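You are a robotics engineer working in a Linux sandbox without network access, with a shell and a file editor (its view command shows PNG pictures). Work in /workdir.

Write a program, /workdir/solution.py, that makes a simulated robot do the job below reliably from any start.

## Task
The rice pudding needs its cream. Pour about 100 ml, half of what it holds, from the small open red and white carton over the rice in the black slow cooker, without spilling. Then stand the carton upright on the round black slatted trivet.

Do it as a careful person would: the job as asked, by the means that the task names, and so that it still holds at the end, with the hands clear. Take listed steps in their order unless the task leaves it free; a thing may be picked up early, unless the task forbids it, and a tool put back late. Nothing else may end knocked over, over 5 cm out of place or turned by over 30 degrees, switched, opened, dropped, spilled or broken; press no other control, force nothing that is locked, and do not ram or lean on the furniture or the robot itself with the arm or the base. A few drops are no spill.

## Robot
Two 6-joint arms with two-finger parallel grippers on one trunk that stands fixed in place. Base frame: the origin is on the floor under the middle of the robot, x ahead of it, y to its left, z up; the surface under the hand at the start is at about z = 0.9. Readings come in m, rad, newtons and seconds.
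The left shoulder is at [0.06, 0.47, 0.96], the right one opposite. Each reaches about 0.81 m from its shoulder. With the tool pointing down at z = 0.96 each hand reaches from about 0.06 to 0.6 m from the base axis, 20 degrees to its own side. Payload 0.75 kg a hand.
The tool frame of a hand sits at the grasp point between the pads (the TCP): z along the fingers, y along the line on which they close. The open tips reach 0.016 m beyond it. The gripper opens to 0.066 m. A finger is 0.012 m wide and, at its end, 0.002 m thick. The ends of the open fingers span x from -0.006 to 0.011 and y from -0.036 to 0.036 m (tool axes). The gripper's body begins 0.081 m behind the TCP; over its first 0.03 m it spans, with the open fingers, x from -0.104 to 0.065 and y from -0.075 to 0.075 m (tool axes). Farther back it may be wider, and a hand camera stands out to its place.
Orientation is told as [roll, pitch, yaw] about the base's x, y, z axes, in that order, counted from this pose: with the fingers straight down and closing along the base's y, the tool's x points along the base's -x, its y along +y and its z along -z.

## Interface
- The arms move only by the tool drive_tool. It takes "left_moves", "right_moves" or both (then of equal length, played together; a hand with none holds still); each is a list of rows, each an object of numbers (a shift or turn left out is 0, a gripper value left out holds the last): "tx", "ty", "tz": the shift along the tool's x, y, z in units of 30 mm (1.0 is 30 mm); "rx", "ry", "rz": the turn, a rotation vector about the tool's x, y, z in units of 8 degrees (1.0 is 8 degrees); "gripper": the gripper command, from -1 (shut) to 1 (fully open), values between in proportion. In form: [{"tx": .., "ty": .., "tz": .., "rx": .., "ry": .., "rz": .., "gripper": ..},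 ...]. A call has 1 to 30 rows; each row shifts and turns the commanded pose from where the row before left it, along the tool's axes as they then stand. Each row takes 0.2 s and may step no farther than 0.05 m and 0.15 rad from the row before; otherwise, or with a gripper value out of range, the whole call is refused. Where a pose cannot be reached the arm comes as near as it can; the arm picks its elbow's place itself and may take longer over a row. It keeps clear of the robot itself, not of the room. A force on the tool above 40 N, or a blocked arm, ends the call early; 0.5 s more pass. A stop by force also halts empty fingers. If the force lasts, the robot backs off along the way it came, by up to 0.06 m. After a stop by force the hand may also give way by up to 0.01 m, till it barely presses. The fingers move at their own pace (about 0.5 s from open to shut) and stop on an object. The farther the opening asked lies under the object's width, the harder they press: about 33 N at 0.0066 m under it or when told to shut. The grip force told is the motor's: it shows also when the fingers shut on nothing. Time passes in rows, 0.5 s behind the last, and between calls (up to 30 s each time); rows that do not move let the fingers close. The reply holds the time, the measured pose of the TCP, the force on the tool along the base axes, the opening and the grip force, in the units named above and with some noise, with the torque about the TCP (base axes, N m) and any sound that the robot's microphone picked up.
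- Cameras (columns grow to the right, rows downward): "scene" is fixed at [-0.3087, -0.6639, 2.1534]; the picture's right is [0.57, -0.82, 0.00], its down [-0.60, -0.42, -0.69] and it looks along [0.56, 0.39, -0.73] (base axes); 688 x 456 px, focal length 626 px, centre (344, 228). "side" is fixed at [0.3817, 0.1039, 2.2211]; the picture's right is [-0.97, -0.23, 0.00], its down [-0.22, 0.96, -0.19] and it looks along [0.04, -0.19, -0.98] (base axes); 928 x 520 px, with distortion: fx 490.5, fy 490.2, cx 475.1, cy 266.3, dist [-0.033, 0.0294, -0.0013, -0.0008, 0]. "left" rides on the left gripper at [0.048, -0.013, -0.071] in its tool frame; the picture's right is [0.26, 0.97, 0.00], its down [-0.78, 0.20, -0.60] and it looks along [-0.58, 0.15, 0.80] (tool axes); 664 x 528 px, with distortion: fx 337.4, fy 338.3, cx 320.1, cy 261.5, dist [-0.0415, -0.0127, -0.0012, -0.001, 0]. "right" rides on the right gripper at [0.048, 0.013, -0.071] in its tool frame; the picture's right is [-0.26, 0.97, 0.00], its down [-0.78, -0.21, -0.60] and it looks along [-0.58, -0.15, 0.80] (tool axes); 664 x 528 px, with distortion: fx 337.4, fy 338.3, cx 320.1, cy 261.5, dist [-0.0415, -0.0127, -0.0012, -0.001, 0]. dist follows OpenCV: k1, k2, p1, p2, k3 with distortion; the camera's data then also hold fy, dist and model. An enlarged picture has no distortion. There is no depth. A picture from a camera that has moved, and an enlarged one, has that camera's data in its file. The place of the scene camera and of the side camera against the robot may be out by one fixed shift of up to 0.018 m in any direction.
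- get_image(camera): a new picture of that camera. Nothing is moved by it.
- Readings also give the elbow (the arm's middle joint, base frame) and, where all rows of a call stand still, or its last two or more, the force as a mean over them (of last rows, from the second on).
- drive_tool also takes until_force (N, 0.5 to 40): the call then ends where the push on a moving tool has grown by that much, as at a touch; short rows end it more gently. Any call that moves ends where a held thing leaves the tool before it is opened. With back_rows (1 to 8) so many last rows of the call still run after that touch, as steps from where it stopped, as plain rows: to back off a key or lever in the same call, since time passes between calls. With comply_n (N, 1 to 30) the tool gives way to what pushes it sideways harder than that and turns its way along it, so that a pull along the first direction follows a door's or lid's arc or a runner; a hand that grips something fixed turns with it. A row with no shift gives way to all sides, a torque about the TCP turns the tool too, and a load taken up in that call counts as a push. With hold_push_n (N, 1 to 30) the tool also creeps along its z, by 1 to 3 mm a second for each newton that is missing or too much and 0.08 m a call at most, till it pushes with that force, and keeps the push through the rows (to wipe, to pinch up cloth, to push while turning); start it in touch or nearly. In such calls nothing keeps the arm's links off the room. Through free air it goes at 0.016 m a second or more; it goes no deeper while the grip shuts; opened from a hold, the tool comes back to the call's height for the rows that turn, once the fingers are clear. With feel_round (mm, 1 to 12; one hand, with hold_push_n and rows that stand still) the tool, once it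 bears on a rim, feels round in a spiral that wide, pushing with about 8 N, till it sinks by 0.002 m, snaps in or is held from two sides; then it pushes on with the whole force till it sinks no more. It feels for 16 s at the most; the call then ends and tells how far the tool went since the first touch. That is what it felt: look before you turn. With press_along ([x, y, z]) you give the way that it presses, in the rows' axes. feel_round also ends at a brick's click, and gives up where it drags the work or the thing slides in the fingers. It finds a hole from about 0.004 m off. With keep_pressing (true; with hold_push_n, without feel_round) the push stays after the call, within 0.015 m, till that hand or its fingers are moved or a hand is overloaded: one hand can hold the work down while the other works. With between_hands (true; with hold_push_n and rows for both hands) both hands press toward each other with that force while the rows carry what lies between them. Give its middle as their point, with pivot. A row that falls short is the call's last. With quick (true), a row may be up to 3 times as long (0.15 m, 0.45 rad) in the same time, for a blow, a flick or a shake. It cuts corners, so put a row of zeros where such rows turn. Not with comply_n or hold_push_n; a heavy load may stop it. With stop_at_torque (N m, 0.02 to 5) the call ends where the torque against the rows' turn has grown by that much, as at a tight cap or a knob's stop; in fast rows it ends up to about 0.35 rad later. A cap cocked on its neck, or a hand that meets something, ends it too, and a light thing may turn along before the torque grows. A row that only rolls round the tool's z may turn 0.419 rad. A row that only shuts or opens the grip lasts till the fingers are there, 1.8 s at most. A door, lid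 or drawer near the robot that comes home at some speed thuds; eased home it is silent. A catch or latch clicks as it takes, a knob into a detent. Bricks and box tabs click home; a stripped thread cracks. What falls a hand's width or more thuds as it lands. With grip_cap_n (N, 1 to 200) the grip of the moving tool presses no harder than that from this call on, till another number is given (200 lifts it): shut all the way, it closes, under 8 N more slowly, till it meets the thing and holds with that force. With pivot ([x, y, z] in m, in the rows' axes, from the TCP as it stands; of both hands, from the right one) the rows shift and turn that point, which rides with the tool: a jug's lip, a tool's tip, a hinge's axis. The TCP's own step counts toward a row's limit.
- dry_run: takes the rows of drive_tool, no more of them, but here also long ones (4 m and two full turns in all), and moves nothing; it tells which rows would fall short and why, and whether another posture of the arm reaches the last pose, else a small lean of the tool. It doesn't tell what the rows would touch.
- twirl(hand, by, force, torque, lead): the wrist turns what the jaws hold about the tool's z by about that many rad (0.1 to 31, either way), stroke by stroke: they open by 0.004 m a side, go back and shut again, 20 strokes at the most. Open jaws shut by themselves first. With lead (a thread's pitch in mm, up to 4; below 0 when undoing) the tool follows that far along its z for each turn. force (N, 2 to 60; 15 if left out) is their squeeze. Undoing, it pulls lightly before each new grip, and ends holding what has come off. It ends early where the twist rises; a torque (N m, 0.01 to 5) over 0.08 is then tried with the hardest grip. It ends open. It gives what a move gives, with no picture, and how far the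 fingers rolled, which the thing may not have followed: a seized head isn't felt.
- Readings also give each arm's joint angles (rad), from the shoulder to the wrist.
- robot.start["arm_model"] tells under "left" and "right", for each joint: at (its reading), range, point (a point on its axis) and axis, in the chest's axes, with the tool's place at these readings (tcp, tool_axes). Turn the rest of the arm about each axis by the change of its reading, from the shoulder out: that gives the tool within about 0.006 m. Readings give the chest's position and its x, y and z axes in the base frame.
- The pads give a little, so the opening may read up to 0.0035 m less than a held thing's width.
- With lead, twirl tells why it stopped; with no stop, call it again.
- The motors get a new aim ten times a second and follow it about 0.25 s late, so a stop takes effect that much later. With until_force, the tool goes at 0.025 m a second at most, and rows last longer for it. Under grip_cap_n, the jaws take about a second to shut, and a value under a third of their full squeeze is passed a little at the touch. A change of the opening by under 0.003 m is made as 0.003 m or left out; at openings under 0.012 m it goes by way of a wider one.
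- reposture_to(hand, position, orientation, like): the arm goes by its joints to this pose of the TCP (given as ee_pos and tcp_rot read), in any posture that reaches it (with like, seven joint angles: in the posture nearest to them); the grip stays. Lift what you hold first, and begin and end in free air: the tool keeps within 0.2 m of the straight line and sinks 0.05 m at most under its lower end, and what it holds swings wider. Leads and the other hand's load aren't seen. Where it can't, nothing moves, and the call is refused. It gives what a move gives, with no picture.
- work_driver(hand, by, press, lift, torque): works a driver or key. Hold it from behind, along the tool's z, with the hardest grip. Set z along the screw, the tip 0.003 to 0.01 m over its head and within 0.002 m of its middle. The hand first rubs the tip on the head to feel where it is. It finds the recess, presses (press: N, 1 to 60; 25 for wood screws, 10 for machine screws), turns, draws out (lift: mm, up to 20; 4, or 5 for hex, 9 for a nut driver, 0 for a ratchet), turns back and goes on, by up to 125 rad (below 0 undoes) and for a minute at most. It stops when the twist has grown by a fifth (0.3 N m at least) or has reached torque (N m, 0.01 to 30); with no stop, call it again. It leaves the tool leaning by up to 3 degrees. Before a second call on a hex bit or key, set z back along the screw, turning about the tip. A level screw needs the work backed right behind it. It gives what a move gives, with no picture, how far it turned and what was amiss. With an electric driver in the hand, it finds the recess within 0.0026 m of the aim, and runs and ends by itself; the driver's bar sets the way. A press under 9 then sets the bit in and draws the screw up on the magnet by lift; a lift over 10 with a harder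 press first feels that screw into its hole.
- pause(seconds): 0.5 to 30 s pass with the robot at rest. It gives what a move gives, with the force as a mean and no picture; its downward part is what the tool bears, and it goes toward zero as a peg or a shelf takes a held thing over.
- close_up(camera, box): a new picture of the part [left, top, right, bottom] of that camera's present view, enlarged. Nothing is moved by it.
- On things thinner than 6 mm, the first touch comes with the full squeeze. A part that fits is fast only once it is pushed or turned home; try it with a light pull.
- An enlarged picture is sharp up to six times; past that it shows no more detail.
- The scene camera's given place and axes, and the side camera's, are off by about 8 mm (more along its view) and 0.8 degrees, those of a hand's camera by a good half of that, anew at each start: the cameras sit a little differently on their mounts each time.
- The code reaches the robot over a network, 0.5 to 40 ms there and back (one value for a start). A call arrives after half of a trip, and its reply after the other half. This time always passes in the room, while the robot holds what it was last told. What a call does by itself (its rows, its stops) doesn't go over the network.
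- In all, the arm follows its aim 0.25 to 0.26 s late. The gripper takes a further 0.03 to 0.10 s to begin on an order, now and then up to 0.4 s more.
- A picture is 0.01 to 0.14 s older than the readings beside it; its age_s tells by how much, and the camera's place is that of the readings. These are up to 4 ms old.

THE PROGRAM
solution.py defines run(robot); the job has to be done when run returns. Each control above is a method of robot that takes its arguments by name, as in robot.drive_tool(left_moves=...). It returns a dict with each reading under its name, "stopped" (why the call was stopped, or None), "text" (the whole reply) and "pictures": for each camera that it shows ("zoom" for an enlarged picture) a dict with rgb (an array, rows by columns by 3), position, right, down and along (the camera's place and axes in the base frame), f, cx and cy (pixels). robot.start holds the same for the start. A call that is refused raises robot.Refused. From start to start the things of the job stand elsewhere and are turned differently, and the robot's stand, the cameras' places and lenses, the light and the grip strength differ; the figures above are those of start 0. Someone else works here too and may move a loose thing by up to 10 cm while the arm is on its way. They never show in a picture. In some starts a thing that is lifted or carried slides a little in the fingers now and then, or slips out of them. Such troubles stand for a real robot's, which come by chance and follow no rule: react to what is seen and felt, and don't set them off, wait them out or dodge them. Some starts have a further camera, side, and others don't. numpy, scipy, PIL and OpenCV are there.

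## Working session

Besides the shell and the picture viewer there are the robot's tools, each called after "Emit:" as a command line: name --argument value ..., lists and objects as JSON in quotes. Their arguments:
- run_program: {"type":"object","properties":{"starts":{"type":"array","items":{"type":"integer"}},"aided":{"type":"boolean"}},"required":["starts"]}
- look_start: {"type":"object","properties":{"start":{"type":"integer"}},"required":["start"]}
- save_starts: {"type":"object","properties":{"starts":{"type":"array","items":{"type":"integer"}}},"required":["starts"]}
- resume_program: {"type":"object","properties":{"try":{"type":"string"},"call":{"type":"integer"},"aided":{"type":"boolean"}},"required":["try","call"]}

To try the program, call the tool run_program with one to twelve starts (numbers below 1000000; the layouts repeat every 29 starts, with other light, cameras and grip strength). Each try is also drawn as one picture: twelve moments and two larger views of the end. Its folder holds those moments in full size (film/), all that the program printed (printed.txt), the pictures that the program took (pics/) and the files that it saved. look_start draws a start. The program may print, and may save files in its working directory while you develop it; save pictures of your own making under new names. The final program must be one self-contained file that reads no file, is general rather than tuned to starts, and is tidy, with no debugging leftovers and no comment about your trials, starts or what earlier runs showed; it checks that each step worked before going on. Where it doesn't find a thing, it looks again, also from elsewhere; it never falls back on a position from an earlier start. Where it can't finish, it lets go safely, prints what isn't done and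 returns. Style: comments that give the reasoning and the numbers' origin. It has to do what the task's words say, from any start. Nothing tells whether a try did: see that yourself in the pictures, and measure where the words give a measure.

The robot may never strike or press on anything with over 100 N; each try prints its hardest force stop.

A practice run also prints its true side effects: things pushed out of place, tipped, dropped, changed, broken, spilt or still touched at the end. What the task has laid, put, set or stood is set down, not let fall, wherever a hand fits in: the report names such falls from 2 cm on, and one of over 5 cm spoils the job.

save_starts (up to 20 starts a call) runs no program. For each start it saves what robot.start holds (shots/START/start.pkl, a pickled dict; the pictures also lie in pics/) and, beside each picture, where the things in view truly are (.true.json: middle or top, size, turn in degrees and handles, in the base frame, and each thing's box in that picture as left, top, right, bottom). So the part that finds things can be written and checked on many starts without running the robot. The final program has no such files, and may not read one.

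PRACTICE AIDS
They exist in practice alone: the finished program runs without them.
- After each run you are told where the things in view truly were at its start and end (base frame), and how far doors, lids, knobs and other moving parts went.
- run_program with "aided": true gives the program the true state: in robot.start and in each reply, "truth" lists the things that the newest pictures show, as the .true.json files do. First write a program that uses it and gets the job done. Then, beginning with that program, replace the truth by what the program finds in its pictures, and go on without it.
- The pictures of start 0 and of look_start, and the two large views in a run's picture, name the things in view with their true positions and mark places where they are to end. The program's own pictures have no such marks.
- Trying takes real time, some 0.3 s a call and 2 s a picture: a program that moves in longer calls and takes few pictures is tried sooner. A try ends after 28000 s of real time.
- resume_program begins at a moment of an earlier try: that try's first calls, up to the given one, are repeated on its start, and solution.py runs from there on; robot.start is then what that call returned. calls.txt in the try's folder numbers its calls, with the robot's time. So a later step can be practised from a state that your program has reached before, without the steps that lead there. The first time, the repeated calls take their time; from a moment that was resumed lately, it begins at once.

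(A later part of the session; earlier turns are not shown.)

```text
      q [ 1.41 -0.15  2.03 -1.01  1.26 -1.4 ] qerr [  3.  -2. -13.   4.   9.  -6.]
t 29.7 cmd [0.263 0.175 1.2  ] err mm [-0.9 -3.  -8. ] deg [ 1.4 -0.3  0.1] F [1.8, 5.2, -8.5] [-0.2, -0.12, -0.27] w 0.066 0.0 None
      q [ 1.44 -0.19  1.6  -0.95  1.56 -1.78] qerr [  9.  13.  18. -10.   2.  11.]
t 32.6 cmd [ 0.39 -0.22  1.17] err mm [ 8.8 -1.5 -8.3] deg [-0.8  1.  -0.9] F [16.2, 4.8, 6.3] [-0.07, -0.27, -0.39] w 0.066 0.1 None
      q [ 0.26 -0.06  1.56  0.93  1.4   1.78] qerr [ -4.  25.  -9. -12.  -5.   9.]
t 34.4 cmd [ 0.39 -0.15  1.06] err mm [ 1.7 -1.2  3.1] deg [-0.5 -0.8 -0. ] F [1.5, 1.0, 6.2] [-0.16, -0.08, -0.17] w 0.066 0.1 None
      q [0.39 0.07 1.91 1.34 1.08 1.29] qerr [ -1.  -6. -12. -16.  -2.   9.]
t 36.1 cmd [ 0.39  -0.115  1.015] err mm [ 1.6 -1.4  4. ] deg [-0.3 -0.7  0.2] F [2.7, -1.4, 6.5] [0.1, 0.16, 0.4] w 0.066 0.1 None
      q [0.47 0.18 1.93 1.45 0.98 1.16] qerr [ -4.  -7.  -9. -16.  -0.   7.]
t 38.0 cmd [ 0.39 -0.25  1.17] err mm [  5.2   1.9 -11.3] deg [-0.4  1.6 -0.1] F [1.3, 1.6, -7.5] [0.09, -0.13, -0.34] w 0.066 0.0 None
      q [ 0.1  -0.09  1.72  1.19  1.45  1.55] qerr [ 5. 26.  3. -3. -7.  1.]
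t 40.0 cmd [ 0.24 -0.02  1.15] err mm [-0.6 -0.4 -5.9] deg [ 0.9 -0.1 -0.2] F [0.0, 24.7, -13.1] [-0.22, 0.08, -0.26] w 0.066 0.1 None
      q [ 1.54  0.51  0.81 -0.97  1.68 -1.79] qerr [ 1.  4. 18. -3. -2.  2.]
t 41.3 cmd [ 0.29 -0.05  1.06] err mm [-2.6 -0.8 -1. ] deg [0.2 0.2 0.2] F [0.9, -5.0, 5.6] [0.12, 0.11, 0.32] w 0.066 0.1 None
      q [ 1.48  0.63  1.06 -1.2   1.45 -1.5 ] qerr [ 6.  5. -7.  3.  9. -4.]
t 43.0 cmd [ 0.325 -0.05   1.015] err mm [-2.3 -1.  -0.4] deg [ 0.2 -0.   0.1] F [-0.6, -4.8, 6.2] [0.16, 0.08, 0.35] w 0.066 0.0 None
      q [ 1.42  0.67  1.12 -1.22  1.35 -1.41] qerr [  5.   7. -11.   3.  10.  -5.]
t 44.7 cmd [0.27 0.05 1.15] err mm [  0.5  -8.5 -13.2] deg [ 1.5 -0.1  0.1] F [2.8, -19.3, 3.4] [-0.16, -0.07, -0.34] w 0.066 0.1 None
      q [ 1.51  0.21  1.41 -1.19  1.5  -1.54] qerr [  1.  42. -12.  -6.   1.   5.]

start 4: the program ran to its end; ended at 45 s after 43 calls; force stops 0; side effects: none; picture: runs/007_start4/film.png
truly, at the start (base frame, m): heavy cream carton middle [0.39, -0.05, 0.966], turned -90.0 degrees; stoneware crock middle [0.75, -0.35, 1.008], turned -90.0 degrees; trivet middle [0.382, 0.287, 0.909], turned -18.0 degrees; lid middle [0.33, -0.25, 0.905], turned -90.0 degrees; stoneware jug middle [0.62, -0.556, 0.993], turned 94.0 degrees; measuring cup middle [0.62, 0.54, 0.926], turned -15.0 degrees; slow cooker dial middle [0.603, -0.35, 0.943], turned to 0.0 degrees (shut 0.0, open 180.0); spoon middle [0.61, 0.42, 0.909], turned 10.0 degrees; cinnamon sugar jar middle [0.594, -0.23, 0.981], turned -90.0 degrees; top drawer middle [0.495, 0.475, 0.778], slid to 0.0 (shut 0.0, open 0.465)
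truly, at the end (base frame, m): heavy cream carton middle [0.39, -0.05, 0.966], turned -90.0 degrees; stoneware crock middle [0.75, -0.35, 1.008], turned -90.0 degrees; trivet middle [0.382, 0.287, 0.909], turned -18.0 degrees; lid middle [0.33, -0.25, 0.905], turned -90.0 degrees; cinnamon sugar jar middle [0.594, -0.23, 0.981], turned -90.0 degrees; slow cooker dial middle [0.603, -0.35, 0.943], turned to 0.0 degrees (shut 0.0, open 180.0); salt shaker middle [0.566, -0.094, 0.935], turned -90.0 degrees; wooden spoon middle [0.702, -0.29, 1.042], turned -5.0 degrees; mesh strainer middle [0.57, 0.059, 1.018], turned -38.0 degrees; mixing bowl middle [0.611, 0.026, 0.974], turned -90.0 degrees; stoneware jug middle [0.62, -0.556, 0.993], turned 94.0 degrees; slow cooker middle [0.749, -0.35, 0.983], turned -90.0 degrees; cork stopper middle [0.747, -0.061, 0.974], turned -60.0 degrees
truly, parts that move: slow cooker dial turns from 0 (shut) to 180 (open) degrees: 0 at the start, 0 to 0 on the way, 0 at the end; top drawer slides from 0 (shut) to 465 (open) mm: 0 at the start, 0 to 0 on the way, 0 at the end; clear jar wire bail turns from 0 (shut) to 104 (open) degrees: 104 at the start, 104 to 104 on the way, 104 at the end
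 -3.1] deg [-0.1  0.8 -0.1] F [-16.7, -1.1, -10.8] [-0.12, 0.45, 0.15] w 0.066 0.1 None
      q [0.   0.19 1.07 0.42 1.01 2.65] qerr [-0. -6. 10. -5.  9.  5.]
t 25.9 cmd [0.282 0.287 1.2  ] err mm [-2.7  0.1  1.4] deg [-0.5 -0.2  0.2] F [1.8, 3.1, -1.1] [-0.28, -0.05, -0.26] w 0.066 0.2 None
      q [ 1.21 -0.51  1.82 -0.8   1.47 -2.  ] qerr [13. -5.  1. -6.  9. 16.]
t 27.4 cmd [0.292 0.287 1.06 ] err mm [-2.9  0.8  4.4] deg [-0.5 -0.1  0.1] F [-2.7, -0.8, 6.9] [0.21, 0.12, 0.27] w 0.066 0.2 None
      q [ 1.21 -0.51  2.34 -1.01  1.13 -1.56] qerr [ 12. -13.  -5.   6.  17.  -3.]
t 28.9 cmd [0.282 0.287 1.2  ] err mm [-2.2  1.1 -3.6] deg [ 0.5 -0.4 -0.1] F [0.2, 7.2, -9.1] [-0.2, -0.21, -0.25] w 0.066 0.1 None
      q [ 1.26 -0.53  1.88 -0.9   1.45 -1.93] qerr [ 15.  -6.  21. -13.   3.  12.]
t 31.9 cmd [ 0.39 -0.22  1.17] err mm [ 6.7 -0.7 -6.3] deg [-0.9  0.8 -0.4] F [12.6, 3.7, 4.4] [-0.13, -0.21, -0.33] w 0.066 0.1 None
      q [ 0.26 -0.06  1.56  0.93  1.4   1.78] qerr [ -3.  21. -12. -14.   1.   9.]
t 33.4 cmd [ 0.39 -0.15  1.06] err mm [-0.1 -2.4  2.9] deg [-0.8 -0.6  0.3] F [3.1, -0.8, 5.4] [-0.04, 0.13, 0.4] w 0.066 0.0 None
      q [0.39 0.07 1.91 1.34 1.08 1.29] qerr [ -4.  -9.  -7. -25.   4.  14.]
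t 35.1 cmd [ 0.39  -0.115  1.015] err mm [ 0.8 -1.3  1.7] deg [-0.7 -0.5  0.2] F [2.7, 0.2, 5.1] [0.02, 0.15, 0.41] w 0.066 0.1 None
      q [0.48 0.19 1.92 1.45 0.98 1.16] qerr [ -2.  -6.  -6. -21.  -2.  11.]
t 37.0 cmd [ 0.39 -0.25  1.17] err mm [  4.1   2.2 -12.3] deg [-0.5  1.6 -0.1] F [0.2, 1.4, -8.2] [0.11, -0.19, -0.35] w 0.066 0.0 None
      q [ 0.11 -0.09  1.72  1.19  1.45  1.55] qerr [ 7. 23. 13. -3. -9. -1.]
t 39.8 cmd [ 0.24 -0.02  1.15] err mm [-0.9  0.8 -6.2] deg [ 0.9 -0.1 -0.4] F [0.4, 22.8, -10.5] [-0.21, 0.09, -0.27] w 0.066 0.1 None
      q [ 1.54  0.51  0.82 -0.97  1.68 -1.79] qerr [  2.  -8.  35.  -1. -10.   9.]
t 41.1 cmd [ 0.29 -0.05  1.06] err mm [-3.   0.1 -1.2] deg [ 0.3 -0.1  0.1] F [-1.2, -4.3, 5.7] [0.12, 0.13, 0.35] w 0.066 0.0 None
      q [ 1.48  0.62  1.06 -1.2   1.45 -1.5 ] qerr [6. 3. 2. 0. 8. 2.]
t 42.8 cmd [ 0.325 -0.05   1.015] err mm [-2.4 -0.3 -0.5] deg [ 0.3 -0.2  0. ] F [-1.4, -4.0, 5.7] [0.12, 0.13, 0.37] w 0.066 0.1 None
      q [ 1.42  0.67  1.12 -1.22  1.35 -1.41] qerr [ 6.  4. -0. -4.  6. -0.]
t 44.6 cmd [0.27 0.05 1.15] err mm [  0.2  -7.8 -14.4] deg [ 1.6 -0.6  0. ] F [2.5, -17.9, 3.2] [-0.13, -0.16, -0.31] w 0.066 0.1 None
      q [ 1.51  0.21  1.41 -1.19  1.5  -1.54] qerr [  3.  39.   1. -13.  -2.  12.]

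start 5: the program ran to its end; ended at 43 s after 43 calls; force stops 0; side effects: none; picture: runs/007_start5/film.png
truly, at the start (base frame, m): heavy cream carton middle [0.39, -0.05, 0.966], turned -90.0 degrees; stoneware crock middle [0.75, -0.35, 1.008], turned -90.0 degrees; trivet middle [0.352, 0.137, 0.909], turned -164.0 degrees; lid middle [0.33, -0.25, 0.905], turned -90.0 degrees; stoneware jug middle [0.62, -0.556, 0.993], turned 94.0 degrees; measuring cup middle [0.62, 0.54, 0.926], turned -15.0 degrees; slow cooker dial middle [0.603, -0.35, 0.943], turned to 0.0 degrees (shut 0.0, open 180.0); spoon middle [0.61, 0.42, 0.909], turned 10.0 degrees; cinnamon sugar jar middle [0.594, -0.23, 0.981], turned -90.0 degrees; top drawer middle [0.495, 0.475, 0.778], slid to 0.0 (shut 0.0, open 0.465)
truly, at the end (base frame, m): heavy cream carton middle [0.39, -0.05, 0.966], turned -90.0 degrees; stoneware crock middle [0.75, -0.35, 1.008], turned -90.0 degrees; trivet middle [0.352, 0.137, 0.909], turned -164.0 degrees; lid middle [0.33, -0.25, 0.905], turned -90.0 degrees; cinnamon sugar jar middle [0.594, -0.23, 0.981], turned -90.0 degrees; slow cooker dial middle [0.603, -0.35, 0.943], turned to 0.0 degrees (shut 0.0, open 180.0); salt shaker middle [0.566, -0.094, 0.935], turned -90.0 degrees; wooden spoon middle [0.702, -0.29, 1.042], turned -5.0 degrees; mesh strainer middle [0.57, 0.059, 1.018], turned -38.0 degrees; mixing bowl middle [0.611, 0.026, 0.974], turned -90.0 degrees; stoneware jug middle [0.62, -0.556, 0.993], turned 94.0 degrees; slow cooker middle [0.749, -0.35, 0.983], turned -90.0 degrees; cork stopper middle [0.747, -0.061, 0.974], turned -60.0 degrees
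truly, parts that move: slow cooker dial turns from 0 (shut) to 180 (open) degrees: 0 at the start, 0 to 0 on the way, 0 at the end; top drawer slides from 0 (shut) to 465 (open) mm: 0 at the start, 0 to 0 on the way, 0 at the end; clear jar wire bail turns from 0 (shut) to 104 (open) degrees: 104 at the start, 104 to 104 on the way, 104 at the end
2] deg [-0.2  0.8 -0.3] F [-19.3, -2.4, -11.4] [-0.01, 0.48, 0.17] w 0.0658 0.1 None
      q [0.   0.19 1.07 0.42 1.01 2.65] qerr [-2. -8.  8. -8. 12.  8.]
t 25.1 cmd [0.252 0.137 1.2  ] err mm [-1.7  1.1 -3.2] deg [ 0.3 -0.1 -0. ] F [-0.6, 13.4, -10.2] [-0.27, 0.06, -0.27] w 0.0659 0.1 None
      q [ 1.45 -0.06  1.41 -0.87  1.62 -1.81] qerr [ 7. -5. 17. -4.  1.  8.]
t 26.6 cmd [0.262 0.137 1.06 ] err mm [-2.4  0.1  2.4] deg [ 0.1 -0.2  0. ] F [-0.3, -1.6, 6.2] [0.19, 0.09, 0.3] w 0.0659 0.0 None
      q [ 1.46 -0.04  1.9  -1.    1.31 -1.39] qerr [ 8. -3. -3. -0. 12. -1.]
t 28.2 cmd [0.252 0.137 1.2  ] err mm [-0.1 -4.3 -8.2] deg [ 1.5 -0.4 -0.2] F [0.9, 5.0, -8.1] [-0.17, -0.08, -0.26] w 0.0659 0.0 None
      q [ 1.49 -0.07  1.47 -0.96  1.6  -1.76] qerr [ 5. 17. 13. -9. -3.  4.]
t 31.1 cmd [ 0.39 -0.22  1.17] err mm [  9.8   0.6 -10.3] deg [-0.8  0.9 -0.7] F [16.0, 4.2, 4.9] [-0.06, -0.28, -0.38] w 0.0658 0.0 None
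      q [ 0.26 -0.06  1.56  0.93  1.4   1.78] qerr [ -1.  32.  -9. -11. -10.   4.]
t 32.7 cmd [ 0.39 -0.15  1.06] err mm [-1.3 -2.6  4.5] deg [-0.6 -0.8  0. ] F [1.8, -1.7, 6.8] [-0.04, 0.11, 0.36] w 0.0658 0.1 None
      q [0.39 0.07 1.91 1.34 1.08 1.29] qerr [ -1. -15.  -2. -20.  -1.   9.]
t 34.4 cmd [ 0.39  -0.115  1.015] err mm [ 1.4 -0.8  4.2] deg [-0.2 -0.7  0.1] F [1.7, -1.0, 5.4] [0.1, 0.07, 0.44] w 0.0658 0.1 None
      q [0.47 0.19 1.92 1.45 0.98 1.16] qerr [ -2.  -7.  -7. -14.  -0.   7.]
t 36.3 cmd [ 0.39 -0.25  1.17] err mm [  6.7  -0.3 -13.5] deg [-0.4  1.9 -0.3] F [0.8, 2.3, -8.7] [0.09, -0.17, -0.35] w 0.0658 0.2 None
      q [ 0.1  -0.09  1.72  1.19  1.45  1.55] qerr [-2. 30.  8. -2. -5. -4.]
t 38.1 cmd [ 0.24 -0.02  1.15] err mm [ 1.5 -1.1 -5.5] deg [ 0.8 -0.2 -0.4] F [0.1, 22.7, -9.7] [-0.22, 0.1, -0.26] w 0.0659 0.0 None
      q [ 1.54  0.51  0.81 -0.97  1.68 -1.79] qerr [-1.  4. 15. -3. -9.  0.]
t 39.4 cmd [ 0.29 -0.05  1.06] err mm [-2.8 -0.7 -0.8] deg [ 0.6 -0.1  0.2] F [-0.9, -3.1, 5.1] [0.12, 0.11, 0.35] w 0.0659 0.1 None
      q [ 1.48  0.63  1.06 -1.2   1.45 -1.5 ] qerr [ 6.  7. -9. -0. 14. -7.]
t 41.1 cmd [ 0.325 -0.05   1.015] err mm [-0.6 -0.6 -1.5] deg [ 0.6 -0.2  0.2] F [-1.3, -3.3, 4.8] [0.13, 0.08, 0.38] w 0.0659 0.1 None
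      q [ 1.42  0.67  1.12 -1.22  1.35 -1.41] qerr [ 3.  7. -6. -4.  8. -5.]
t 42.9 cmd [0.27 0.05 1.15] err mm [  0.5  -7.3 -15.9] deg [ 2.  -0.6  0. ] F [1.9, -18.9, 2.0] [-0.14, -0.14, -0.32] w 0.0659 0.1 None
      q [ 1.51  0.21  1.41 -1.19  1.5  -1.54] qerr [  1.  39.   4. -13.   0.  10.]

start 6: the program ran to its end; ended at 38 s after 36 calls; force stops 0; side effects: none; picture: runs/007_start6/film.png
truly, at the start (base frame, m): heavy cream carton middle [0.39, -0.1, 0.966], turned -90.0 degrees; stoneware crock middle [0.75, -0.4, 1.008], turned -90.0 degrees; trivet middle [0.334, 0.098, 0.909], turned 170.0 degrees; lid middle [0.33, -0.3, 0.905], turned -90.0 degrees; measuring cup middle [0.62, 0.49, 0.926], turned -15.0 degrees; slow cooker dial middle [0.603, -0.4, 0.943], turned to 0.0 degrees (shut 0.0, open 180.0); stoneware jug middle [0.62, -0.606, 0.993], turned 94.0 degrees; cinnamon sugar jar middle [0.594, -0.28, 0.981], turned -90.0 degrees; top drawer middle [0.495, 0.425, 0.778], slid to 0.0 (shut 0.0, open 0.465); sponge middle [0.6, 0.66, 0.916]; spoon middle [0.61, 0.37, 0.909], turned 10.0 degrees; wooden spoon middle [0.702, -0.34, 1.042], turned -5.0 degrees
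truly, at the end (base frame, m): heavy cream carton middle [0.39, -0.1, 0.966], turned -90.0 degrees; stoneware crock middle [0.75, -0.4, 1.008], turned -90.0 degrees; trivet middle [0.334, 0.098, 0.909], turned 170.0 degrees; lid middle [0.33, -0.3, 0.905], turned -90.0 degrees; cinnamon sugar jar middle [0.594, -0.28, 0.981], turned -90.0 degrees; slow cooker dial middle [0.603, -0.4, 0.943], turned to 0.0 degrees (shut 0.0, open 180.0); salt shaker middle [0.566, -0.144, 0.935], turned -90.0 degrees; wooden spoon middle [0.702, -0.34, 1.042], turned -5.0 degrees; mesh strainer middle [0.57, 0.009, 1.018], turned -38.0 degrees; mixing bowl middle [0.611, -0.024, 0.974], turned -90.0 degrees; stoneware jug middle [0.62, -0.606, 0.993], turned 94.0 degrees; slow cooker middle [0.749, -0.4, 0.983], turned -90.0 degrees; cork stopper middle [0.747, -0.111, 0.974], turned -60.0 degrees
truly, parts that move: slow cooker dial turns from 0 (shut) to 180 (open) degrees: 0 at the start, 0 to 0 on the way, 0 at the end; top drawer slides from 0 (shut) to 465 (open) mm: 0 at the start, 0 to 0 on the way, 0 at the end; clear jar wire bail turns from 0 (shut) to 104 (open) degrees: 104 at the start, 104 to 104 on the way, 104 at the end
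[ 3.3 -0.4 -4. ] deg [0.1 0.6 0.1] F [8.1, 1.8, 8.9] [-0.05, 0.14, -0.03] w 0.033 0.0 None
      q [-0.   -0.6   1.8   0.    0.37 -0.  ] qerr [  5.   6.   2. -21.   1.  18.]
t 11.9 cmd [0.42 0.47 1.35] err mm [ 3.2 -0.1 -4.2] deg [-0.1  0.7  0.2] F [8.3, 2.5, 10.3] [-0.09, 0.31, -0.03] w 0.0 19.3 None
      q [-0.   -0.6   1.8   0.    0.37 -0.  ] qerr [  5.   6.   2. -24.   1.  25.]
t 13.2 cmd [0.42 0.47 1.35] err mm [ 3.  -1.4 -4.8] deg [ 0.1  0.8 -0.1] F [6.6, -1.7, 4.0] [0.06, -0.02, 0.05] w 0.0657 0.0 None
      q [-0.   -0.6   1.8   0.    0.37 -0.  ] qerr [ 5.  6.  4. -9.  4.  6.]
t 18.8 cmd [ 0.53 -0.46  1.27] err mm [-1.5 -0.2 -1.3] deg [-0.5  0.   0.2] F [-13.4, 4.6, -14.8] [-0.09, -0.29, -0.19] w 0.0657 0.1 None
      q [-0.18 -0.02  1.16  0.54  1.19  2.54] qerr [  0.  -7.  11.  -1.  -2. -10.]
t 20.2 cmd [ 0.61 -0.45  1.22] err mm [-2.7  0.1 -1.1] deg [-0.1  0.6  0. ] F [-18.5, 1.7, -11.4] [0.06, 0.3, 0.22] w 0.0657 0.0 None
      q [-0.12  0.21  1.05  0.52  1.07  2.53] qerr [-0. -5.  6. -4. 10.  4.]
t 26.1 cmd [0.234 0.098 1.2  ] err mm [-1.4 -0.7 -4. ] deg [ 0.4 -0.2  0.3] F [0.6, 15.6, -11.4] [-0.27, 0.03, -0.3] w 0.0657 0.0 None
      q [ 1.51  0.07  1.25 -0.88  1.69 -1.8 ] qerr [ 6.  4. 10. -5.  1. 11.]
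t 27.7 cmd [0.244 0.098 1.06 ] err mm [-3.2  1.3  1.5] deg [ 0.2 -0.   0.1] F [-0.6, -2.2, 6.9] [0.18, 0.08, 0.3] w 0.0657 0.0 None
      q [ 1.52  0.08  1.76 -0.99  1.37 -1.38] qerr [ 8. -3. -2.  3. 14. -2.]
t 29.3 cmd [0.234 0.098 1.2  ] err mm [-0.3 -3.7 -9.9] deg [ 1.4 -0.3  0.1] F [1.2, 9.1, -9.0] [-0.23, 0.13, -0.28] w 0.0657 0.0 None
      q [ 1.54  0.06  1.31 -0.97  1.66 -1.75] qerr [ 3. 18. 14. -6. -1. 10.]
t 32.2 cmd [ 0.39 -0.27  1.17] err mm [ 7.2 -2.5 -7.3] deg [-0.4  0.9 -0.7] F [15.9, 2.3, 6.0] [-0.12, -0.2, -0.3] w 0.0657 0.0 None
      q [ 0.11 -0.09  1.59  0.95  1.52  1.69] qerr [-7. 22. -3. -6. -3. -0.]
t 33.8 cmd [ 0.39 -0.2   1.06] err mm [ 1.  -2.7  3.8] deg [-0.5 -0.7  0.4] F [1.7, -0.9, 5.6] [0.0, 0.08, 0.3] w 0.0657 0.1 None
      q [0.25 0.03 1.97 1.3  1.2  1.25] qerr [ -5.  -5. -11. -19.   8.   7.]
t 35.6 cmd [ 0.39  -0.165  1.015] err mm [ 0.5 -1.3  4.2] deg [-0.4 -0.7  0.3] F [1.9, -1.3, 6.4] [0.05, 0.12, 0.38] w 0.0657 0.1 None
      q [0.35 0.13 2.   1.4  1.08 1.12] qerr [ -2.  -8.  -8. -17.   4.   9.]
t 37.6 cmd [ 0.39 -0.3   1.17] err mm [  3.8  -1.4 -11.5] deg [-0.2  1.7  0.2] F [1.4, 1.1, -6.9] [0.09, -0.15, -0.25] w 0.0657 0.1 None
      q [-0.05 -0.09  1.73  1.19  1.59  1.49] qerr [-3. 24. 11. -3.  3. -8.]

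start 8: the program ran to its end; ended at 43 s after 43 calls; force stops 0; side effects: none; picture: runs/007_start8/film.png
truly, at the start (base frame, m): heavy cream carton middle [0.39, -0.05, 0.966], turned -90.0 degrees; stoneware crock middle [0.75, -0.35, 1.008], turned -90.0 degrees; trivet middle [0.353, 0.205, 0.909], turned -81.0 degrees; lid middle [0.33, -0.25, 0.905], turned -90.0 degrees; stoneware jug middle [0.62, -0.556, 0.993], turned 94.0 degrees; measuring cup middle [0.62, 0.54, 0.926], turned -15.0 degrees; slow cooker dial middle [0.603, -0.35, 0.943], turned to 0.0 degrees (shut 0.0, open 180.0); cinnamon sugar jar middle [0.594, -0.23, 0.981], turned -90.0 degrees; spoon middle [0.61, 0.42, 0.909], turned 10.0 degrees; top drawer middle [0.495, 0.475, 0.778], slid to 0.0 (shut 0.0, open 0.465)
truly, at the end (base frame, m): heavy cream carton middle [0.39, -0.05, 0.966], turned -90.0 degrees; stoneware crock middle [0.75, -0.35, 1.008], turned -90.0 degrees; trivet middle [0.353, 0.205, 0.909], turned -81.0 degrees; lid middle [0.33, -0.25, 0.905], turned -90.0 degrees; cinnamon sugar jar middle [0.594, -0.23, 0.981], turned -90.0 degrees; slow cooker dial middle [0.603, -0.35, 0.943], turned to 0.0 degrees (shut 0.0, open 180.0); salt shaker middle [0.566, -0.094, 0.935], turned -90.0 degrees; wooden spoon middle [0.702, -0.29, 1.042], turned -5.0 degrees; mesh strainer middle [0.57, 0.059, 1.018], turned -38.0 degrees; mixing bowl middle [0.611, 0.026, 0.974], turned -90.0 degrees; stoneware jug middle [0.62, -0.556, 0.993], turned 94.0 degrees; slow cooker middle [0.749, -0.35, 0.983], turned -90.0 degrees; cork stopper middle [0.747, -0.061, 0.974], turned -60.0 degrees
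truly, parts that move: slow cooker dial turns from 0 (shut) to 180 (open) degrees: 0 at the start, 0 to 0 on the way, 0 at the end; top drawer slides from 0 (shut) to 465 (open) mm: 0 at the start, 0 to 0 on the way, 0 at the end; clear jar wire bail turns from 0 (shut) to 104 (open) degrees: 104 at the start, 104 to 104 on the way, 104 at the end
6] deg [-0.1  0.8 -0.2] F [-19.3, 0.2, -12.3] [-0.07, 0.38, 0.09] w 0.0656 0.0 None
      q [0.   0.19 1.07 0.42 1.01 2.65] qerr [-7. -6.  5. -3. 15.  2.]
t 25.2 cmd [0.253 0.205 1.2  ] err mm [-1.2  0.9 -4.3] deg [ 0.3 -0.1  0.1] F [-0.6, 12.2, -12.2] [-0.24, 0.08, -0.22] w 0.0659 0.0 None
      q [ 1.42 -0.28  1.64 -0.86  1.6  -1.83] qerr [ 5. -5. 19. -3. -2. 10.]
t 26.7 cmd [0.263 0.205 1.06 ] err mm [-2.3  1.   3.3] deg [-0.2 -0.  -0. ] F [-0.6, -1.3, 6.5] [0.13, 0.09, 0.19] w 0.0659 0.0 None
      q [ 1.42 -0.25  2.13 -1.01  1.28 -1.4 ] qerr [  8. -10.  -2.   5.   9.  -5.]
t 28.2 cmd [0.253 0.205 1.2  ] err mm [ -1.9  -3.4 -10.4] deg [ 1.8 -0.3  0.3] F [0.6, 3.9, -10.0] [-0.16, -0.12, -0.16] w 0.0659 0.1 None
      q [ 1.46 -0.29  1.69 -0.95  1.58 -1.77] qerr [ 12.  17.  23. -11.   5.  14.]
t 31.1 cmd [ 0.39 -0.22  1.17] err mm [ 7.  -1.3 -8.2] deg [-0.6  0.8 -0.6] F [15.8, 3.3, 6.6] [-0.11, -0.21, -0.34] w 0.0656 0.0 None
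      q [ 0.26 -0.06  1.56  0.93  1.4   1.78] qerr [-5. 21. -2. -7. -6.  0.]
t 32.7 cmd [ 0.39 -0.15  1.06] err mm [ 0.6 -2.   3.8] deg [-0.7 -0.8  0. ] F [3.2, 0.0, 7.3] [-0.03, 0.07, 0.33] w 0.0656 0.0 None
      q [0.39 0.07 1.91 1.34 1.08 1.29] qerr [ -2.  -9.  -9. -21.  -1.  13.]
t 34.4 cmd [ 0.39  -0.115  1.015] err mm [ 0.7 -2.1  2.8] deg [-0.4 -0.7  0.2] F [3.9, -0.3, 6.6] [-0.03, 0.07, 0.4] w 0.0656 0.0 None
      q [0.48 0.19 1.93 1.45 0.98 1.16] qerr [ -4.  -9.  -3. -16.  -0.   4.]
t 36.3 cmd [ 0.39 -0.25  1.17] err mm [  3.9   2.  -14. ] deg [-0.6  1.7 -0. ] F [-0.1, 2.3, -9.0] [0.16, -0.12, -0.26] w 0.0656 0.0 None
      q [ 0.11 -0.09  1.72  1.19  1.45  1.55] qerr [ 7. 25. 13. -5. -9. -6.]
t 38.5 cmd [ 0.24 -0.02  1.15] err mm [-0.1  0.8 -5.6] deg [ 1.1 -0.2  0. ] F [0.5, 27.2, -11.5] [-0.2, 0.11, -0.22] w 0.0659 0.1 None
      q [ 1.54  0.51  0.81 -0.97  1.68 -1.79] qerr [ 1. -1. 21. -3. -1.  2.]
t 39.8 cmd [ 0.29 -0.05  1.06] err mm [-1.8  0.  -1.1] deg [0.1 0.2 0.2] F [-0.4, -3.0, 5.4] [0.09, 0.11, 0.27] w 0.0659 0.0 None
      q [ 1.48  0.63  1.06 -1.2   1.45 -1.5 ] qerr [ 4.  2. -4.  3.  6.  0.]
t 41.5 cmd [ 0.325 -0.05   1.015] err mm [-2.8 -1.  -1.6] deg [ 0.1 -0.   0.3] F [-0.3, -5.4, 6.0] [0.11, 0.13, 0.26] w 0.0659 0.0 None
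      q [ 1.42  0.67  1.12 -1.22  1.35 -1.41] qerr [ 5.  6. -8.  1. 10.  2.]
t 43.2 cmd [0.27 0.05 1.15] err mm [  1.5  -7.2 -17.4] deg [ 1.7 -0.4  0.2] F [3.1, -21.3, 3.2] [-0.11, -0.14, -0.27] w 0.0659 0.1 None
      q [ 1.51  0.21  1.41 -1.19  1.5  -1.54] qerr [-1. 39.  4. -9. -2. 17.]

start 9: the program ran to its end; ended at 45 s after 43 calls; force stops 0; side effects: none; picture: runs/007_start9/film.png
truly, at the start (base frame, m): heavy cream carton middle [0.39, 0.0, 0.966], turned -90.0 degrees; stoneware crock middle [0.75, -0.3, 1.008], turned -90.0 degrees; trivet middle [0.341, 0.255, 0.909], turned -104.0 degrees; stoneware jug middle [0.62, -0.506, 0.993], turned 94.0 degrees; lid middle [0.33, -0.2, 0.905], turned -90.0 degrees; measuring cup middle [0.62, 0.59, 0.926], turned -15.0 degrees; slow cooker dial middle [0.603, -0.3, 0.943], turned to 0.0 degrees (shut 0.0, open 180.0); spoon middle [0.61, 0.47, 0.909], turned 10.0 degrees; top drawer middle [0.495, 0.525, 0.778], slid to 0.0 (shut 0.0, open 0.465)
truly, at the end (base frame, m): heavy cream carton middle [0.39, 0.0, 0.966], turned -90.0 degrees; stoneware crock middle [0.75, -0.3, 1.008], turned -90.0 degrees; trivet middle [0.341, 0.255, 0.909], turned -104.0 degrees; lid middle [0.33, -0.2, 0.905], turned -90.0 degrees; cinnamon sugar jar middle [0.594, -0.18, 0.981], turned -90.0 degrees; slow cooker dial middle [0.603, -0.3, 0.943], turned to 0.0 degrees (shut 0.0, open 180.0); salt shaker middle [0.566, -0.044, 0.935], turned -90.0 degrees; wooden spoon middle [0.702, -0.24, 1.042], turned -5.0 degrees; mesh strainer middle [0.57, 0.109, 1.018], turned -38.0 degrees; mixing bowl middle [0.611, 0.076, 0.974], turned -90.0 degrees; stoneware jug middle [0.62, -0.506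, 0.993], turned 94.0 degrees; slow cooker middle [0.749, -0.3, 0.983], turned -90.0 degrees; cork stopper middle [0.747, -0.011, 0.974], turned -60.0 degrees
truly, parts that move: slow cooker dial turns from 0 (shut) to 180 (open) degrees: 0 at the start, 0 to 0 on the way, 0 at the end; top drawer slides from 0 (shut) to 465 (open) mm: 0 at the start, 0 to 0 on the way, 0 at the end; clear jar wire bail turns from 0 (shut) to 104 (open) degrees: 104 at the start, 104 to 104 on the way, 104 at the end
.6] deg [-0.4  0.8 -0.1] F [-19.3, -3.5, -13.5] [-0.18, 0.39, 0.08] w 0.0659 0.0 None
      q [0.13 0.21 1.05 0.31 0.97 2.78] qerr [-0. -2.  2. -8. 13.  5.]
t 26.3 cmd [0.241 0.255 1.2  ] err mm [-0.9 -0.4 -1. ] deg [ 0.1 -0.3 -0.1] F [1.2, 5.4, -7.5] [-0.27, 0.05, -0.29] w 0.0657 0.1 None
      q [ 1.44 -0.44  1.77 -0.87  1.63 -1.84] qerr [ 9.  0.  6. -8.  2.  8.]
t 27.8 cmd [0.251 0.255 1.06 ] err mm [-1.1  1.4  4.9] deg [-0.2 -0.1  0.5] F [-0.1, -0.3, 5.7] [0.18, 0.07, 0.29] w 0.0657 0.1 None
      q [ 1.44 -0.43  2.28 -1.    1.31 -1.41] qerr [  6.  -7. -11.   3.  20.  -5.]
t 29.4 cmd [0.241 0.255 1.2  ] err mm [-1.  -0.7 -3.7] deg [ 0.6 -0.3  0.1] F [1.3, 6.2, -9.0] [-0.21, -0.08, -0.24] w 0.0657 0.0 None
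      q [ 1.49 -0.46  1.83 -0.96  1.62 -1.78] qerr [ 9.  4. 12. -7.  3.  9.]
t 32.4 cmd [ 0.39 -0.17  1.17] err mm [ 6.7 -0.7 -8. ] deg [-1.   0.5 -0.5] F [12.3, 5.3, 5.5] [-0.01, -0.23, -0.34] w 0.0659 0.0 None
      q [ 0.39 -0.    1.5   0.9   1.3   1.87] qerr [ -3.  19.  -4. -16.  -5.   4.]
t 34.0 cmd [ 0.39 -0.1   1.06] err mm [ 1.1 -2.9  3. ] deg [-0.8 -1.   0.2] F [2.7, -0.7, 6.0] [-0.05, 0.14, 0.38] w 0.0659 0.0 None
      q [0.51 0.14 1.82 1.36 0.97 1.35] qerr [ -5.  -7.  -9. -28.   2.  10.]
t 35.8 cmd [ 0.39  -0.065  1.015] err mm [ 0.4 -2.  -0.7] deg [-0.8 -0.4  0.3] F [-4.8, -6.0, 4.1] [0.07, 0.09, 0.37] w 0.0659 0.0 None
      q [0.59 0.26 1.82 1.47 0.89 1.22] qerr [ -3.  -3.  -1. -23.   2.   9.]
t 37.7 cmd [ 0.39 -0.2   1.17] err mm [  5.2   2.4 -16.1] deg [-1.   1.6  0.2] F [0.7, 1.2, -8.8] [0.1, -0.14, -0.3] w 0.0659 0.0 None
      q [ 0.25 -0.06  1.69  1.19  1.31  1.61] qerr [ 5. 30.  6. -9. -4. -3.]
t 39.8 cmd [0.24 0.03 1.15] err mm [ 0.3  0.6 -5.8] deg [ 0.7 -0.1  0.1] F [1.0, 17.6, -9.0] [-0.26, 0.06, -0.29] w 0.0657 0.0 None
      q [ 1.53  0.29  1.17 -0.96  1.6  -1.68] qerr [ 1.  1. 18. -2. -5.  8.]
t 41.2 cmd [0.29 0.   1.06] err mm [-1.4 -0.3 -0.4] deg [ 0.3 -0.1  0.4] F [-1.1, -3.7, 4.9] [0.12, 0.07, 0.37] w 0.0657 0.0 None
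      q [ 1.48  0.44  1.38 -1.22  1.39 -1.38] qerr [ 5.  7. -9.  0. 13. -3.]
t 43.0 cmd [0.325 0.    1.015] err mm [-1.1 -0.5  1.3] deg [ 0.3 -0.3  0.4] F [-0.9, -3.2, 5.7] [0.16, 0.05, 0.38] w 0.0657 0.1 None
      q [ 1.4   0.5   1.43 -1.26  1.29 -1.29] qerr [  5.   6. -12.   0.  16.  -5.]
t 44.7 cmd [0.27 0.1  1.15] err mm [  1.3  -9.5 -13.3] deg [ 1.5 -0.5  0.2] F [1.5, -16.0, 1.5] [-0.14, -0.07, -0.35] w 0.0657 0.0 None
      q [ 1.5   0.04  1.64 -1.2   1.47 -1.5 ] qerr [  0.  46.  -8. -11.   2.  14.]

start 15: the program ran to its end; ended at 43 s after 43 calls; force stops 0; side effects: none; picture: runs/007_start15/film.png
truly, at the start (base frame, m): heavy cream carton middle [0.39, -0.05, 0.966], turned -90.0 degrees; stoneware crock middle [0.75, -0.35, 1.008], turned -90.0 degrees; trivet middle [0.348, 0.213, 0.909], turned 157.0 degrees; lid middle [0.33, -0.25, 0.905], turned -90.0 degrees; stoneware jug middle [0.62, -0.556, 0.993], turned 94.0 degrees; measuring cup middle [0.62, 0.54, 0.926], turned -15.0 degrees; slow cooker dial middle [0.603, -0.35, 0.943], turned to 0.0 degrees (shut 0.0, open 180.0); cinnamon sugar jar middle [0.594, -0.23, 0.981], turned -90.0 degrees; spoon middle [0.61, 0.42, 0.909], turned 10.0 degrees; top drawer middle [0.495, 0.475, 0.778], slid to 0.0 (shut 0.0, open 0.465)
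truly, at the end (base frame, m): heavy cream carton middle [0.39, -0.05, 0.966], turned -90.0 degrees; stoneware crock middle [0.75, -0.35, 1.008], turned -90.0 degrees; trivet middle [0.348, 0.213, 0.909], turned 157.0 degrees; lid middle [0.33, -0.25, 0.905], turned -90.0 degrees; cinnamon sugar jar middle [0.594, -0.23, 0.981], turned -90.0 degrees; slow cooker dial middle [0.603, -0.35, 0.943], turned to 0.0 degrees (shut 0.0, open 180.0); salt shaker middle [0.566, -0.094, 0.935], turned -90.0 degrees; wooden spoon middle [0.702, -0.29, 1.042], turned -5.0 degrees; mesh strainer middle [0.57, 0.059, 1.018], turned -38.0 degrees; mixing bowl middle [0.611, 0.026, 0.974], turned -90.0 degrees; stoneware jug middle [0.62, -0.556, 0.993], turned 94.0 degrees; slow cooker middle [0.749, -0.35, 0.983], turned -90.0 degrees; cork stopper middle [0.747, -0.061, 0.974], turned -60.0 degrees
truly, parts that move: slow cooker dial turns from 0 (shut) to 180 (open) degrees: 0 at the start, 0 to 0 on the way, 0 at the end; top drawer slides from 0 (shut) to 465 (open) mm: 0 at the start, 0 to 0 on the way, 0 at the end; clear jar wire bail turns from 0 (shut) to 104 (open) degrees: 104 at the start, 104 to 104 on the way, 104 at the end
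0.7 -1.1] deg [ 0.   0.7 -0.2] F [-18.8, -0.7, -11.0] [0.09, 0.35, 0.18] w 0.066 0.1 None
      q [0.   0.19 1.07 0.42 1.01 2.65] qerr [-0. -5.  6. -5. 10.  9.]
t 25.0 cmd [0.248 0.213 1.2  ] err mm [-0.2  0.2 -3.1] deg [ 0.1 -0.1  0.2] F [0.2, 10.3, -9.7] [-0.2, 0.09, -0.21] w 0.0658 0.0 None
      q [ 1.44 -0.31  1.66 -0.86  1.61 -1.82] qerr [ 2. -1. 13. -4. -4. 10.]
t 26.6 cmd [0.258 0.213 1.06 ] err mm [-1.3  0.3  3.7] deg [-0.1 -0.1  0.3] F [-1.4, -1.1, 5.6] [0.18, 0.06, 0.25] w 0.0658 0.0 None
      q [ 1.44 -0.28  2.16 -1.01  1.29 -1.39] qerr [  5.  -2. -10.   3.  15.  -4.]
t 28.1 cmd [0.248 0.213 1.2  ] err mm [-1.1 -2.1 -5.2] deg [ 1.  -0.3  0.1] F [0.9, 6.6, -7.8] [-0.17, -0.08, -0.15] w 0.0658 0.1 None
      q [ 1.48 -0.32  1.72 -0.95  1.59 -1.77] qerr [ 8. 10. 12. -8.  3.  9.]
t 31.0 cmd [ 0.39 -0.22  1.17] err mm [ 8.8  0.2 -8.9] deg [-0.8  1.  -0.5] F [16.5, 4.4, 6.1] [-0.07, -0.21, -0.32] w 0.066 0.0 None
      q [ 0.26 -0.06  1.56  0.93  1.4   1.78] qerr [ -3.  31. -12. -11.  -3.   6.]
t 32.5 cmd [ 0.39 -0.15  1.06] err mm [-0.7 -1.3  4. ] deg [-0.7 -0.8  0.1] F [2.2, -1.7, 6.3] [-0.07, 0.09, 0.3] w 0.066 0.1 None
      q [0.39 0.07 1.91 1.34 1.08 1.29] qerr [ -1. -13.  -7. -21.  -1.  13.]
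t 34.2 cmd [ 0.39  -0.115  1.015] err mm [ 0.4 -1.2  2.3] deg [-0.6 -0.6  0. ] F [0.1, -1.7, 4.2] [0.04, 0.09, 0.35] w 0.066 0.0 None
      q [0.48 0.18 1.93 1.45 0.98 1.16] qerr [ -0.  -7.  -6. -19.  -4.  11.]
t 36.2 cmd [ 0.39 -0.25  1.17] err mm [  3.9   2.3 -13. ] deg [-0.4  1.8 -0.1] F [1.2, 1.6, -7.3] [0.1, -0.12, -0.27] w 0.066 0.0 None
      q [ 0.1  -0.09  1.73  1.19  1.45  1.55] qerr [ 7. 24. 12. -3. -7. -1.]
t 38.3 cmd [ 0.24 -0.02  1.15] err mm [ 0.3 -0.5 -6. ] deg [ 0.9 -0.1  0. ] F [-0.1, 22.0, -9.8] [-0.2, 0.08, -0.22] w 0.0658 0.0 None
      q [ 1.54  0.51  0.81 -0.97  1.68 -1.79] qerr [ 0.  4. 17. -1. -4.  4.]
t 39.6 cmd [ 0.29 -0.05  1.06] err mm [-1.8 -1.1 -1.7] deg [ 0.7  0.2 -0.2] F [-1.3, -3.9, 5.2] [0.12, 0.1, 0.25] w 0.0658 0.1 None
      q [ 1.48  0.62  1.06 -1.2   1.45 -1.5 ] qerr [  4.   7.  -9.   5.   6. -12.]
t 41.3 cmd [ 0.325 -0.05   1.015] err mm [-1.2 -0.2 -1.9] deg [ 0.4 -0.   0. ] F [0.1, -4.4, 4.6] [0.15, 0.13, 0.31] w 0.0658 0.1 None
      q [ 1.42  0.67  1.12 -1.22  1.35 -1.41] qerr [ 2.  3.  1. -0.  3. -1.]
t 43.1 cmd [0.27 0.05 1.15] err mm [  0.6  -8.1 -14. ] deg [ 1.7 -0.2 -0.1] F [2.7, -17.4, 3.1] [-0.13, -0.13, -0.28] w 0.0658 0.1 None
      q [ 1.51  0.21  1.41 -1.19  1.5  -1.54] qerr [ 1. 39. -5. -7. -2.  5.]

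start 17: the program ran to its end; ended at 44 s after 43 calls; force stops 0; side effects: none; picture: runs/007_start17/film.png
truly, at the start (base frame, m): heavy cream carton middle [0.39, -0.05, 0.966], turned -90.0 degrees; stoneware crock middle [0.75, -0.35, 1.008], turned -90.0 degrees; trivet middle [0.354, 0.132, 0.909], turned -22.0 degrees; lid middle [0.33, -0.25, 0.905], turned -90.0 degrees; stoneware jug middle [0.62, -0.556, 0.993], turned 94.0 degrees; measuring cup middle [0.62, 0.54, 0.926], turned -15.0 degrees; slow cooker dial middle [0.603, -0.35, 0.943], turned to 0.0 degrees (shut 0.0, open 180.0); cinnamon sugar jar middle [0.594, -0.23, 0.981], turned -90.0 degrees; spoon middle [0.61, 0.42, 0.909], turned 10.0 degrees; top drawer middle [0.495, 0.475, 0.778], slid to 0.0 (shut 0.0, open 0.465)
truly, at the end (base frame, m): heavy cream carton middle [0.39, -0.05, 0.966], turned -90.0 degrees; stoneware crock middle [0.75, -0.35, 1.008], turned -90.0 degrees; trivet middle [0.354, 0.132, 0.909], turned -22.0 degrees; lid middle [0.33, -0.25, 0.905], turned -90.0 degrees; cinnamon sugar jar middle [0.594, -0.23, 0.981], turned -90.0 degrees; slow cooker dial middle [0.603, -0.35, 0.943], turned to 0.0 degrees (shut 0.0, open 180.0); mesh strainer middle [0.57, 0.059, 1.018], turned -38.0 degrees; wooden spoon middle [0.702, -0.29, 1.042], turned -5.0 degrees; salt shaker middle [0.566, -0.094, 0.935], turned -90.0 degrees; mixing bowl middle [0.611, 0.026, 0.974], turned -90.0 degrees; stoneware jug middle [0.62, -0.556, 0.993], turned 94.0 degrees; slow cooker middle [0.749, -0.35, 0.983], turned -90.0 degrees; cork stopper middle [0.747, -0.061, 0.974], turned -60.0 degrees
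truly, parts that move: slow cooker dial turns from 0 (shut) to 180 (open) degrees: 0 at the start, 0 to 0 on the way, 0 at the end; top drawer slides from 0 (shut) to 465 (open) mm: 0 at the start, 0 to 0 on the way, 0 at the end; clear jar wire bail turns from 0 (shut) to 104 (open) degrees: 104 at the start, 104 to 104 on the way, 104 at the end
1.5 -3.4] deg [-0.1  1.   0.1] F [-18.8, -1.2, -11.1] [0.03, 0.41, 0.13] w 0.066 0.1 None
      q [0.   0.19 1.07 0.42 1.01 2.65] qerr [-4. -1.  5. -1. 13.  2.]
t 26.1 cmd [0.254 0.132 1.2  ] err mm [ 0.4 -0.3 -3.6] deg [ 0.6  0.1 -0. ] F [-0.4, 12.9, -10.2] [-0.23, 0.03, -0.3] w 0.066 0.1 None
      q [ 1.45 -0.04  1.39 -0.87  1.62 -1.82] qerr [-1.  2.  8.  0. -2. -1.]
t 27.6 cmd [0.264 0.132 1.06 ] err mm [-0.3 -0.4  1.6] deg [ 0.3 -0.   0.4] F [-0.7, -1.7, 6.0] [0.19, 0.08, 0.31] w 0.066 0.2 None
      q [ 1.45 -0.02  1.88 -1.    1.31 -1.39] qerr [  2.   5. -12.   4.  14.  -5.]
t 29.2 cmd [0.254 0.132 1.2  ] err mm [ 0.2 -4.2 -9.5] deg [ 1.7 -0.3  0.1] F [0.7, 5.6, -8.2] [-0.22, -0.1, -0.27] w 0.066 0.1 None
      q [ 1.48 -0.05  1.45 -0.96  1.6  -1.76] qerr [ 4. 21. 11. -8.  2.  6.]
t 32.2 cmd [ 0.39 -0.22  1.17] err mm [ 8.4 -0.5 -8.9] deg [-0.7  0.9 -0.4] F [15.5, 5.1, 5.8] [-0.06, -0.27, -0.34] w 0.066 0.1 None
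      q [ 0.26 -0.06  1.56  0.93  1.4   1.78] qerr [ -3.  28. -10.  -7.  -3.   3.]
t 33.7 cmd [ 0.39 -0.15  1.06] err mm [ 0.9 -1.3  2.9] deg [-0.6 -0.8  0. ] F [2.8, 0.6, 6.2] [-0.03, 0.1, 0.34] w 0.066 0.1 None
      q [0.39 0.07 1.91 1.34 1.08 1.29] qerr [ -1.  -6. -10. -19.  -1.   8.]
t 35.5 cmd [ 0.39  -0.115  1.015] err mm [ 0.8 -0.9  2.8] deg [-0.3 -0.7  0.2] F [3.4, -0.6, 6.6] [0.04, 0.14, 0.4] w 0.066 0.1 None
      q [0.47 0.19 1.93 1.45 0.98 1.16] qerr [ -2.  -5.  -8. -16.   2.   7.]
t 37.5 cmd [ 0.39 -0.25  1.17] err mm [  4.1   2.5 -13.9] deg [-0.4  1.6  0. ] F [0.8, 0.6, -8.5] [0.12, -0.16, -0.32] w 0.066 0.0 None
      q [ 0.1  -0.09  1.73  1.19  1.45  1.55] qerr [  7.  24.  13.  -3. -12.  -3.]
t 39.2 cmd [ 0.24 -0.02  1.15] err mm [ 0.4  0.8 -6.7] deg [ 1.  -0.1  0. ] F [0.4, 22.7, -12.3] [-0.25, 0.05, -0.29] w 0.066 0.1 None
      q [ 1.54  0.51  0.81 -0.97  1.68 -1.79] qerr [ 0. -2. 27. -1. -4.  6.]
t 40.8 cmd [ 0.29 -0.05  1.06] err mm [-1.2  0.2 -2. ] deg [ 0.6 -0.1 -0.1] F [-0.7, -4.8, 5.6] [0.18, 0.09, 0.37] w 0.066 0.0 None
      q [ 1.48  0.63  1.06 -1.2   1.45 -1.5 ] qerr [ 2.  3.  1. -0.  5. -4.]
t 42.6 cmd [ 0.325 -0.05   1.015] err mm [-0.8  0.4 -1.9] deg [ 0.5 -0.2  0.1] F [0.9, -4.7, 5.7] [0.11, 0.07, 0.37] w 0.066 0.1 None
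      q [ 1.42  0.67  1.12 -1.22  1.35 -1.41] qerr [ 2.  3.  3. -4.  6. -0.]
t 44.4 cmd [0.27 0.05 1.15] err mm [  2.1  -7.  -13.9] deg [ 1.8 -0.5 -0.1] F [2.8, -17.3, 3.5] [-0.14, -0.1, -0.39] w 0.066 0.1 None
      q [ 1.51  0.21  1.41 -1.19  1.5  -1.54] qerr [ -2.  37.   1. -11.  -4.   5.]

start 25: the program ran to its end; ended at 43 s after 43 calls; force stops 0; side effects: none; picture: runs/007_start25/film.png
truly, at the start (base frame, m): heavy cream carton middle [0.39, -0.05, 0.966], turned -90.0 degrees; stoneware crock middle [0.75, -0.35, 1.008], turned -90.0 degrees; trivet middle [0.374, 0.107, 0.909], turned 9.0 degrees; lid middle [0.33, -0.25, 0.905], turned -90.0 degrees; stoneware jug middle [0.62, -0.556, 0.993], turned 94.0 degrees; measuring cup middle [0.62, 0.54, 0.926], turned -15.0 degrees; slow cooker dial middle [0.603, -0.35, 0.943], turned to 0.0 degrees (shut 0.0, open 180.0); spoon middle [0.61, 0.42, 0.909], turned 10.0 degrees; top drawer middle [0.495, 0.475, 0.778], slid to 0.0 (shut 0.0, open 0.465); cinnamon sugar jar middle [0.594, -0.23, 0.981], turned -90.0 degrees
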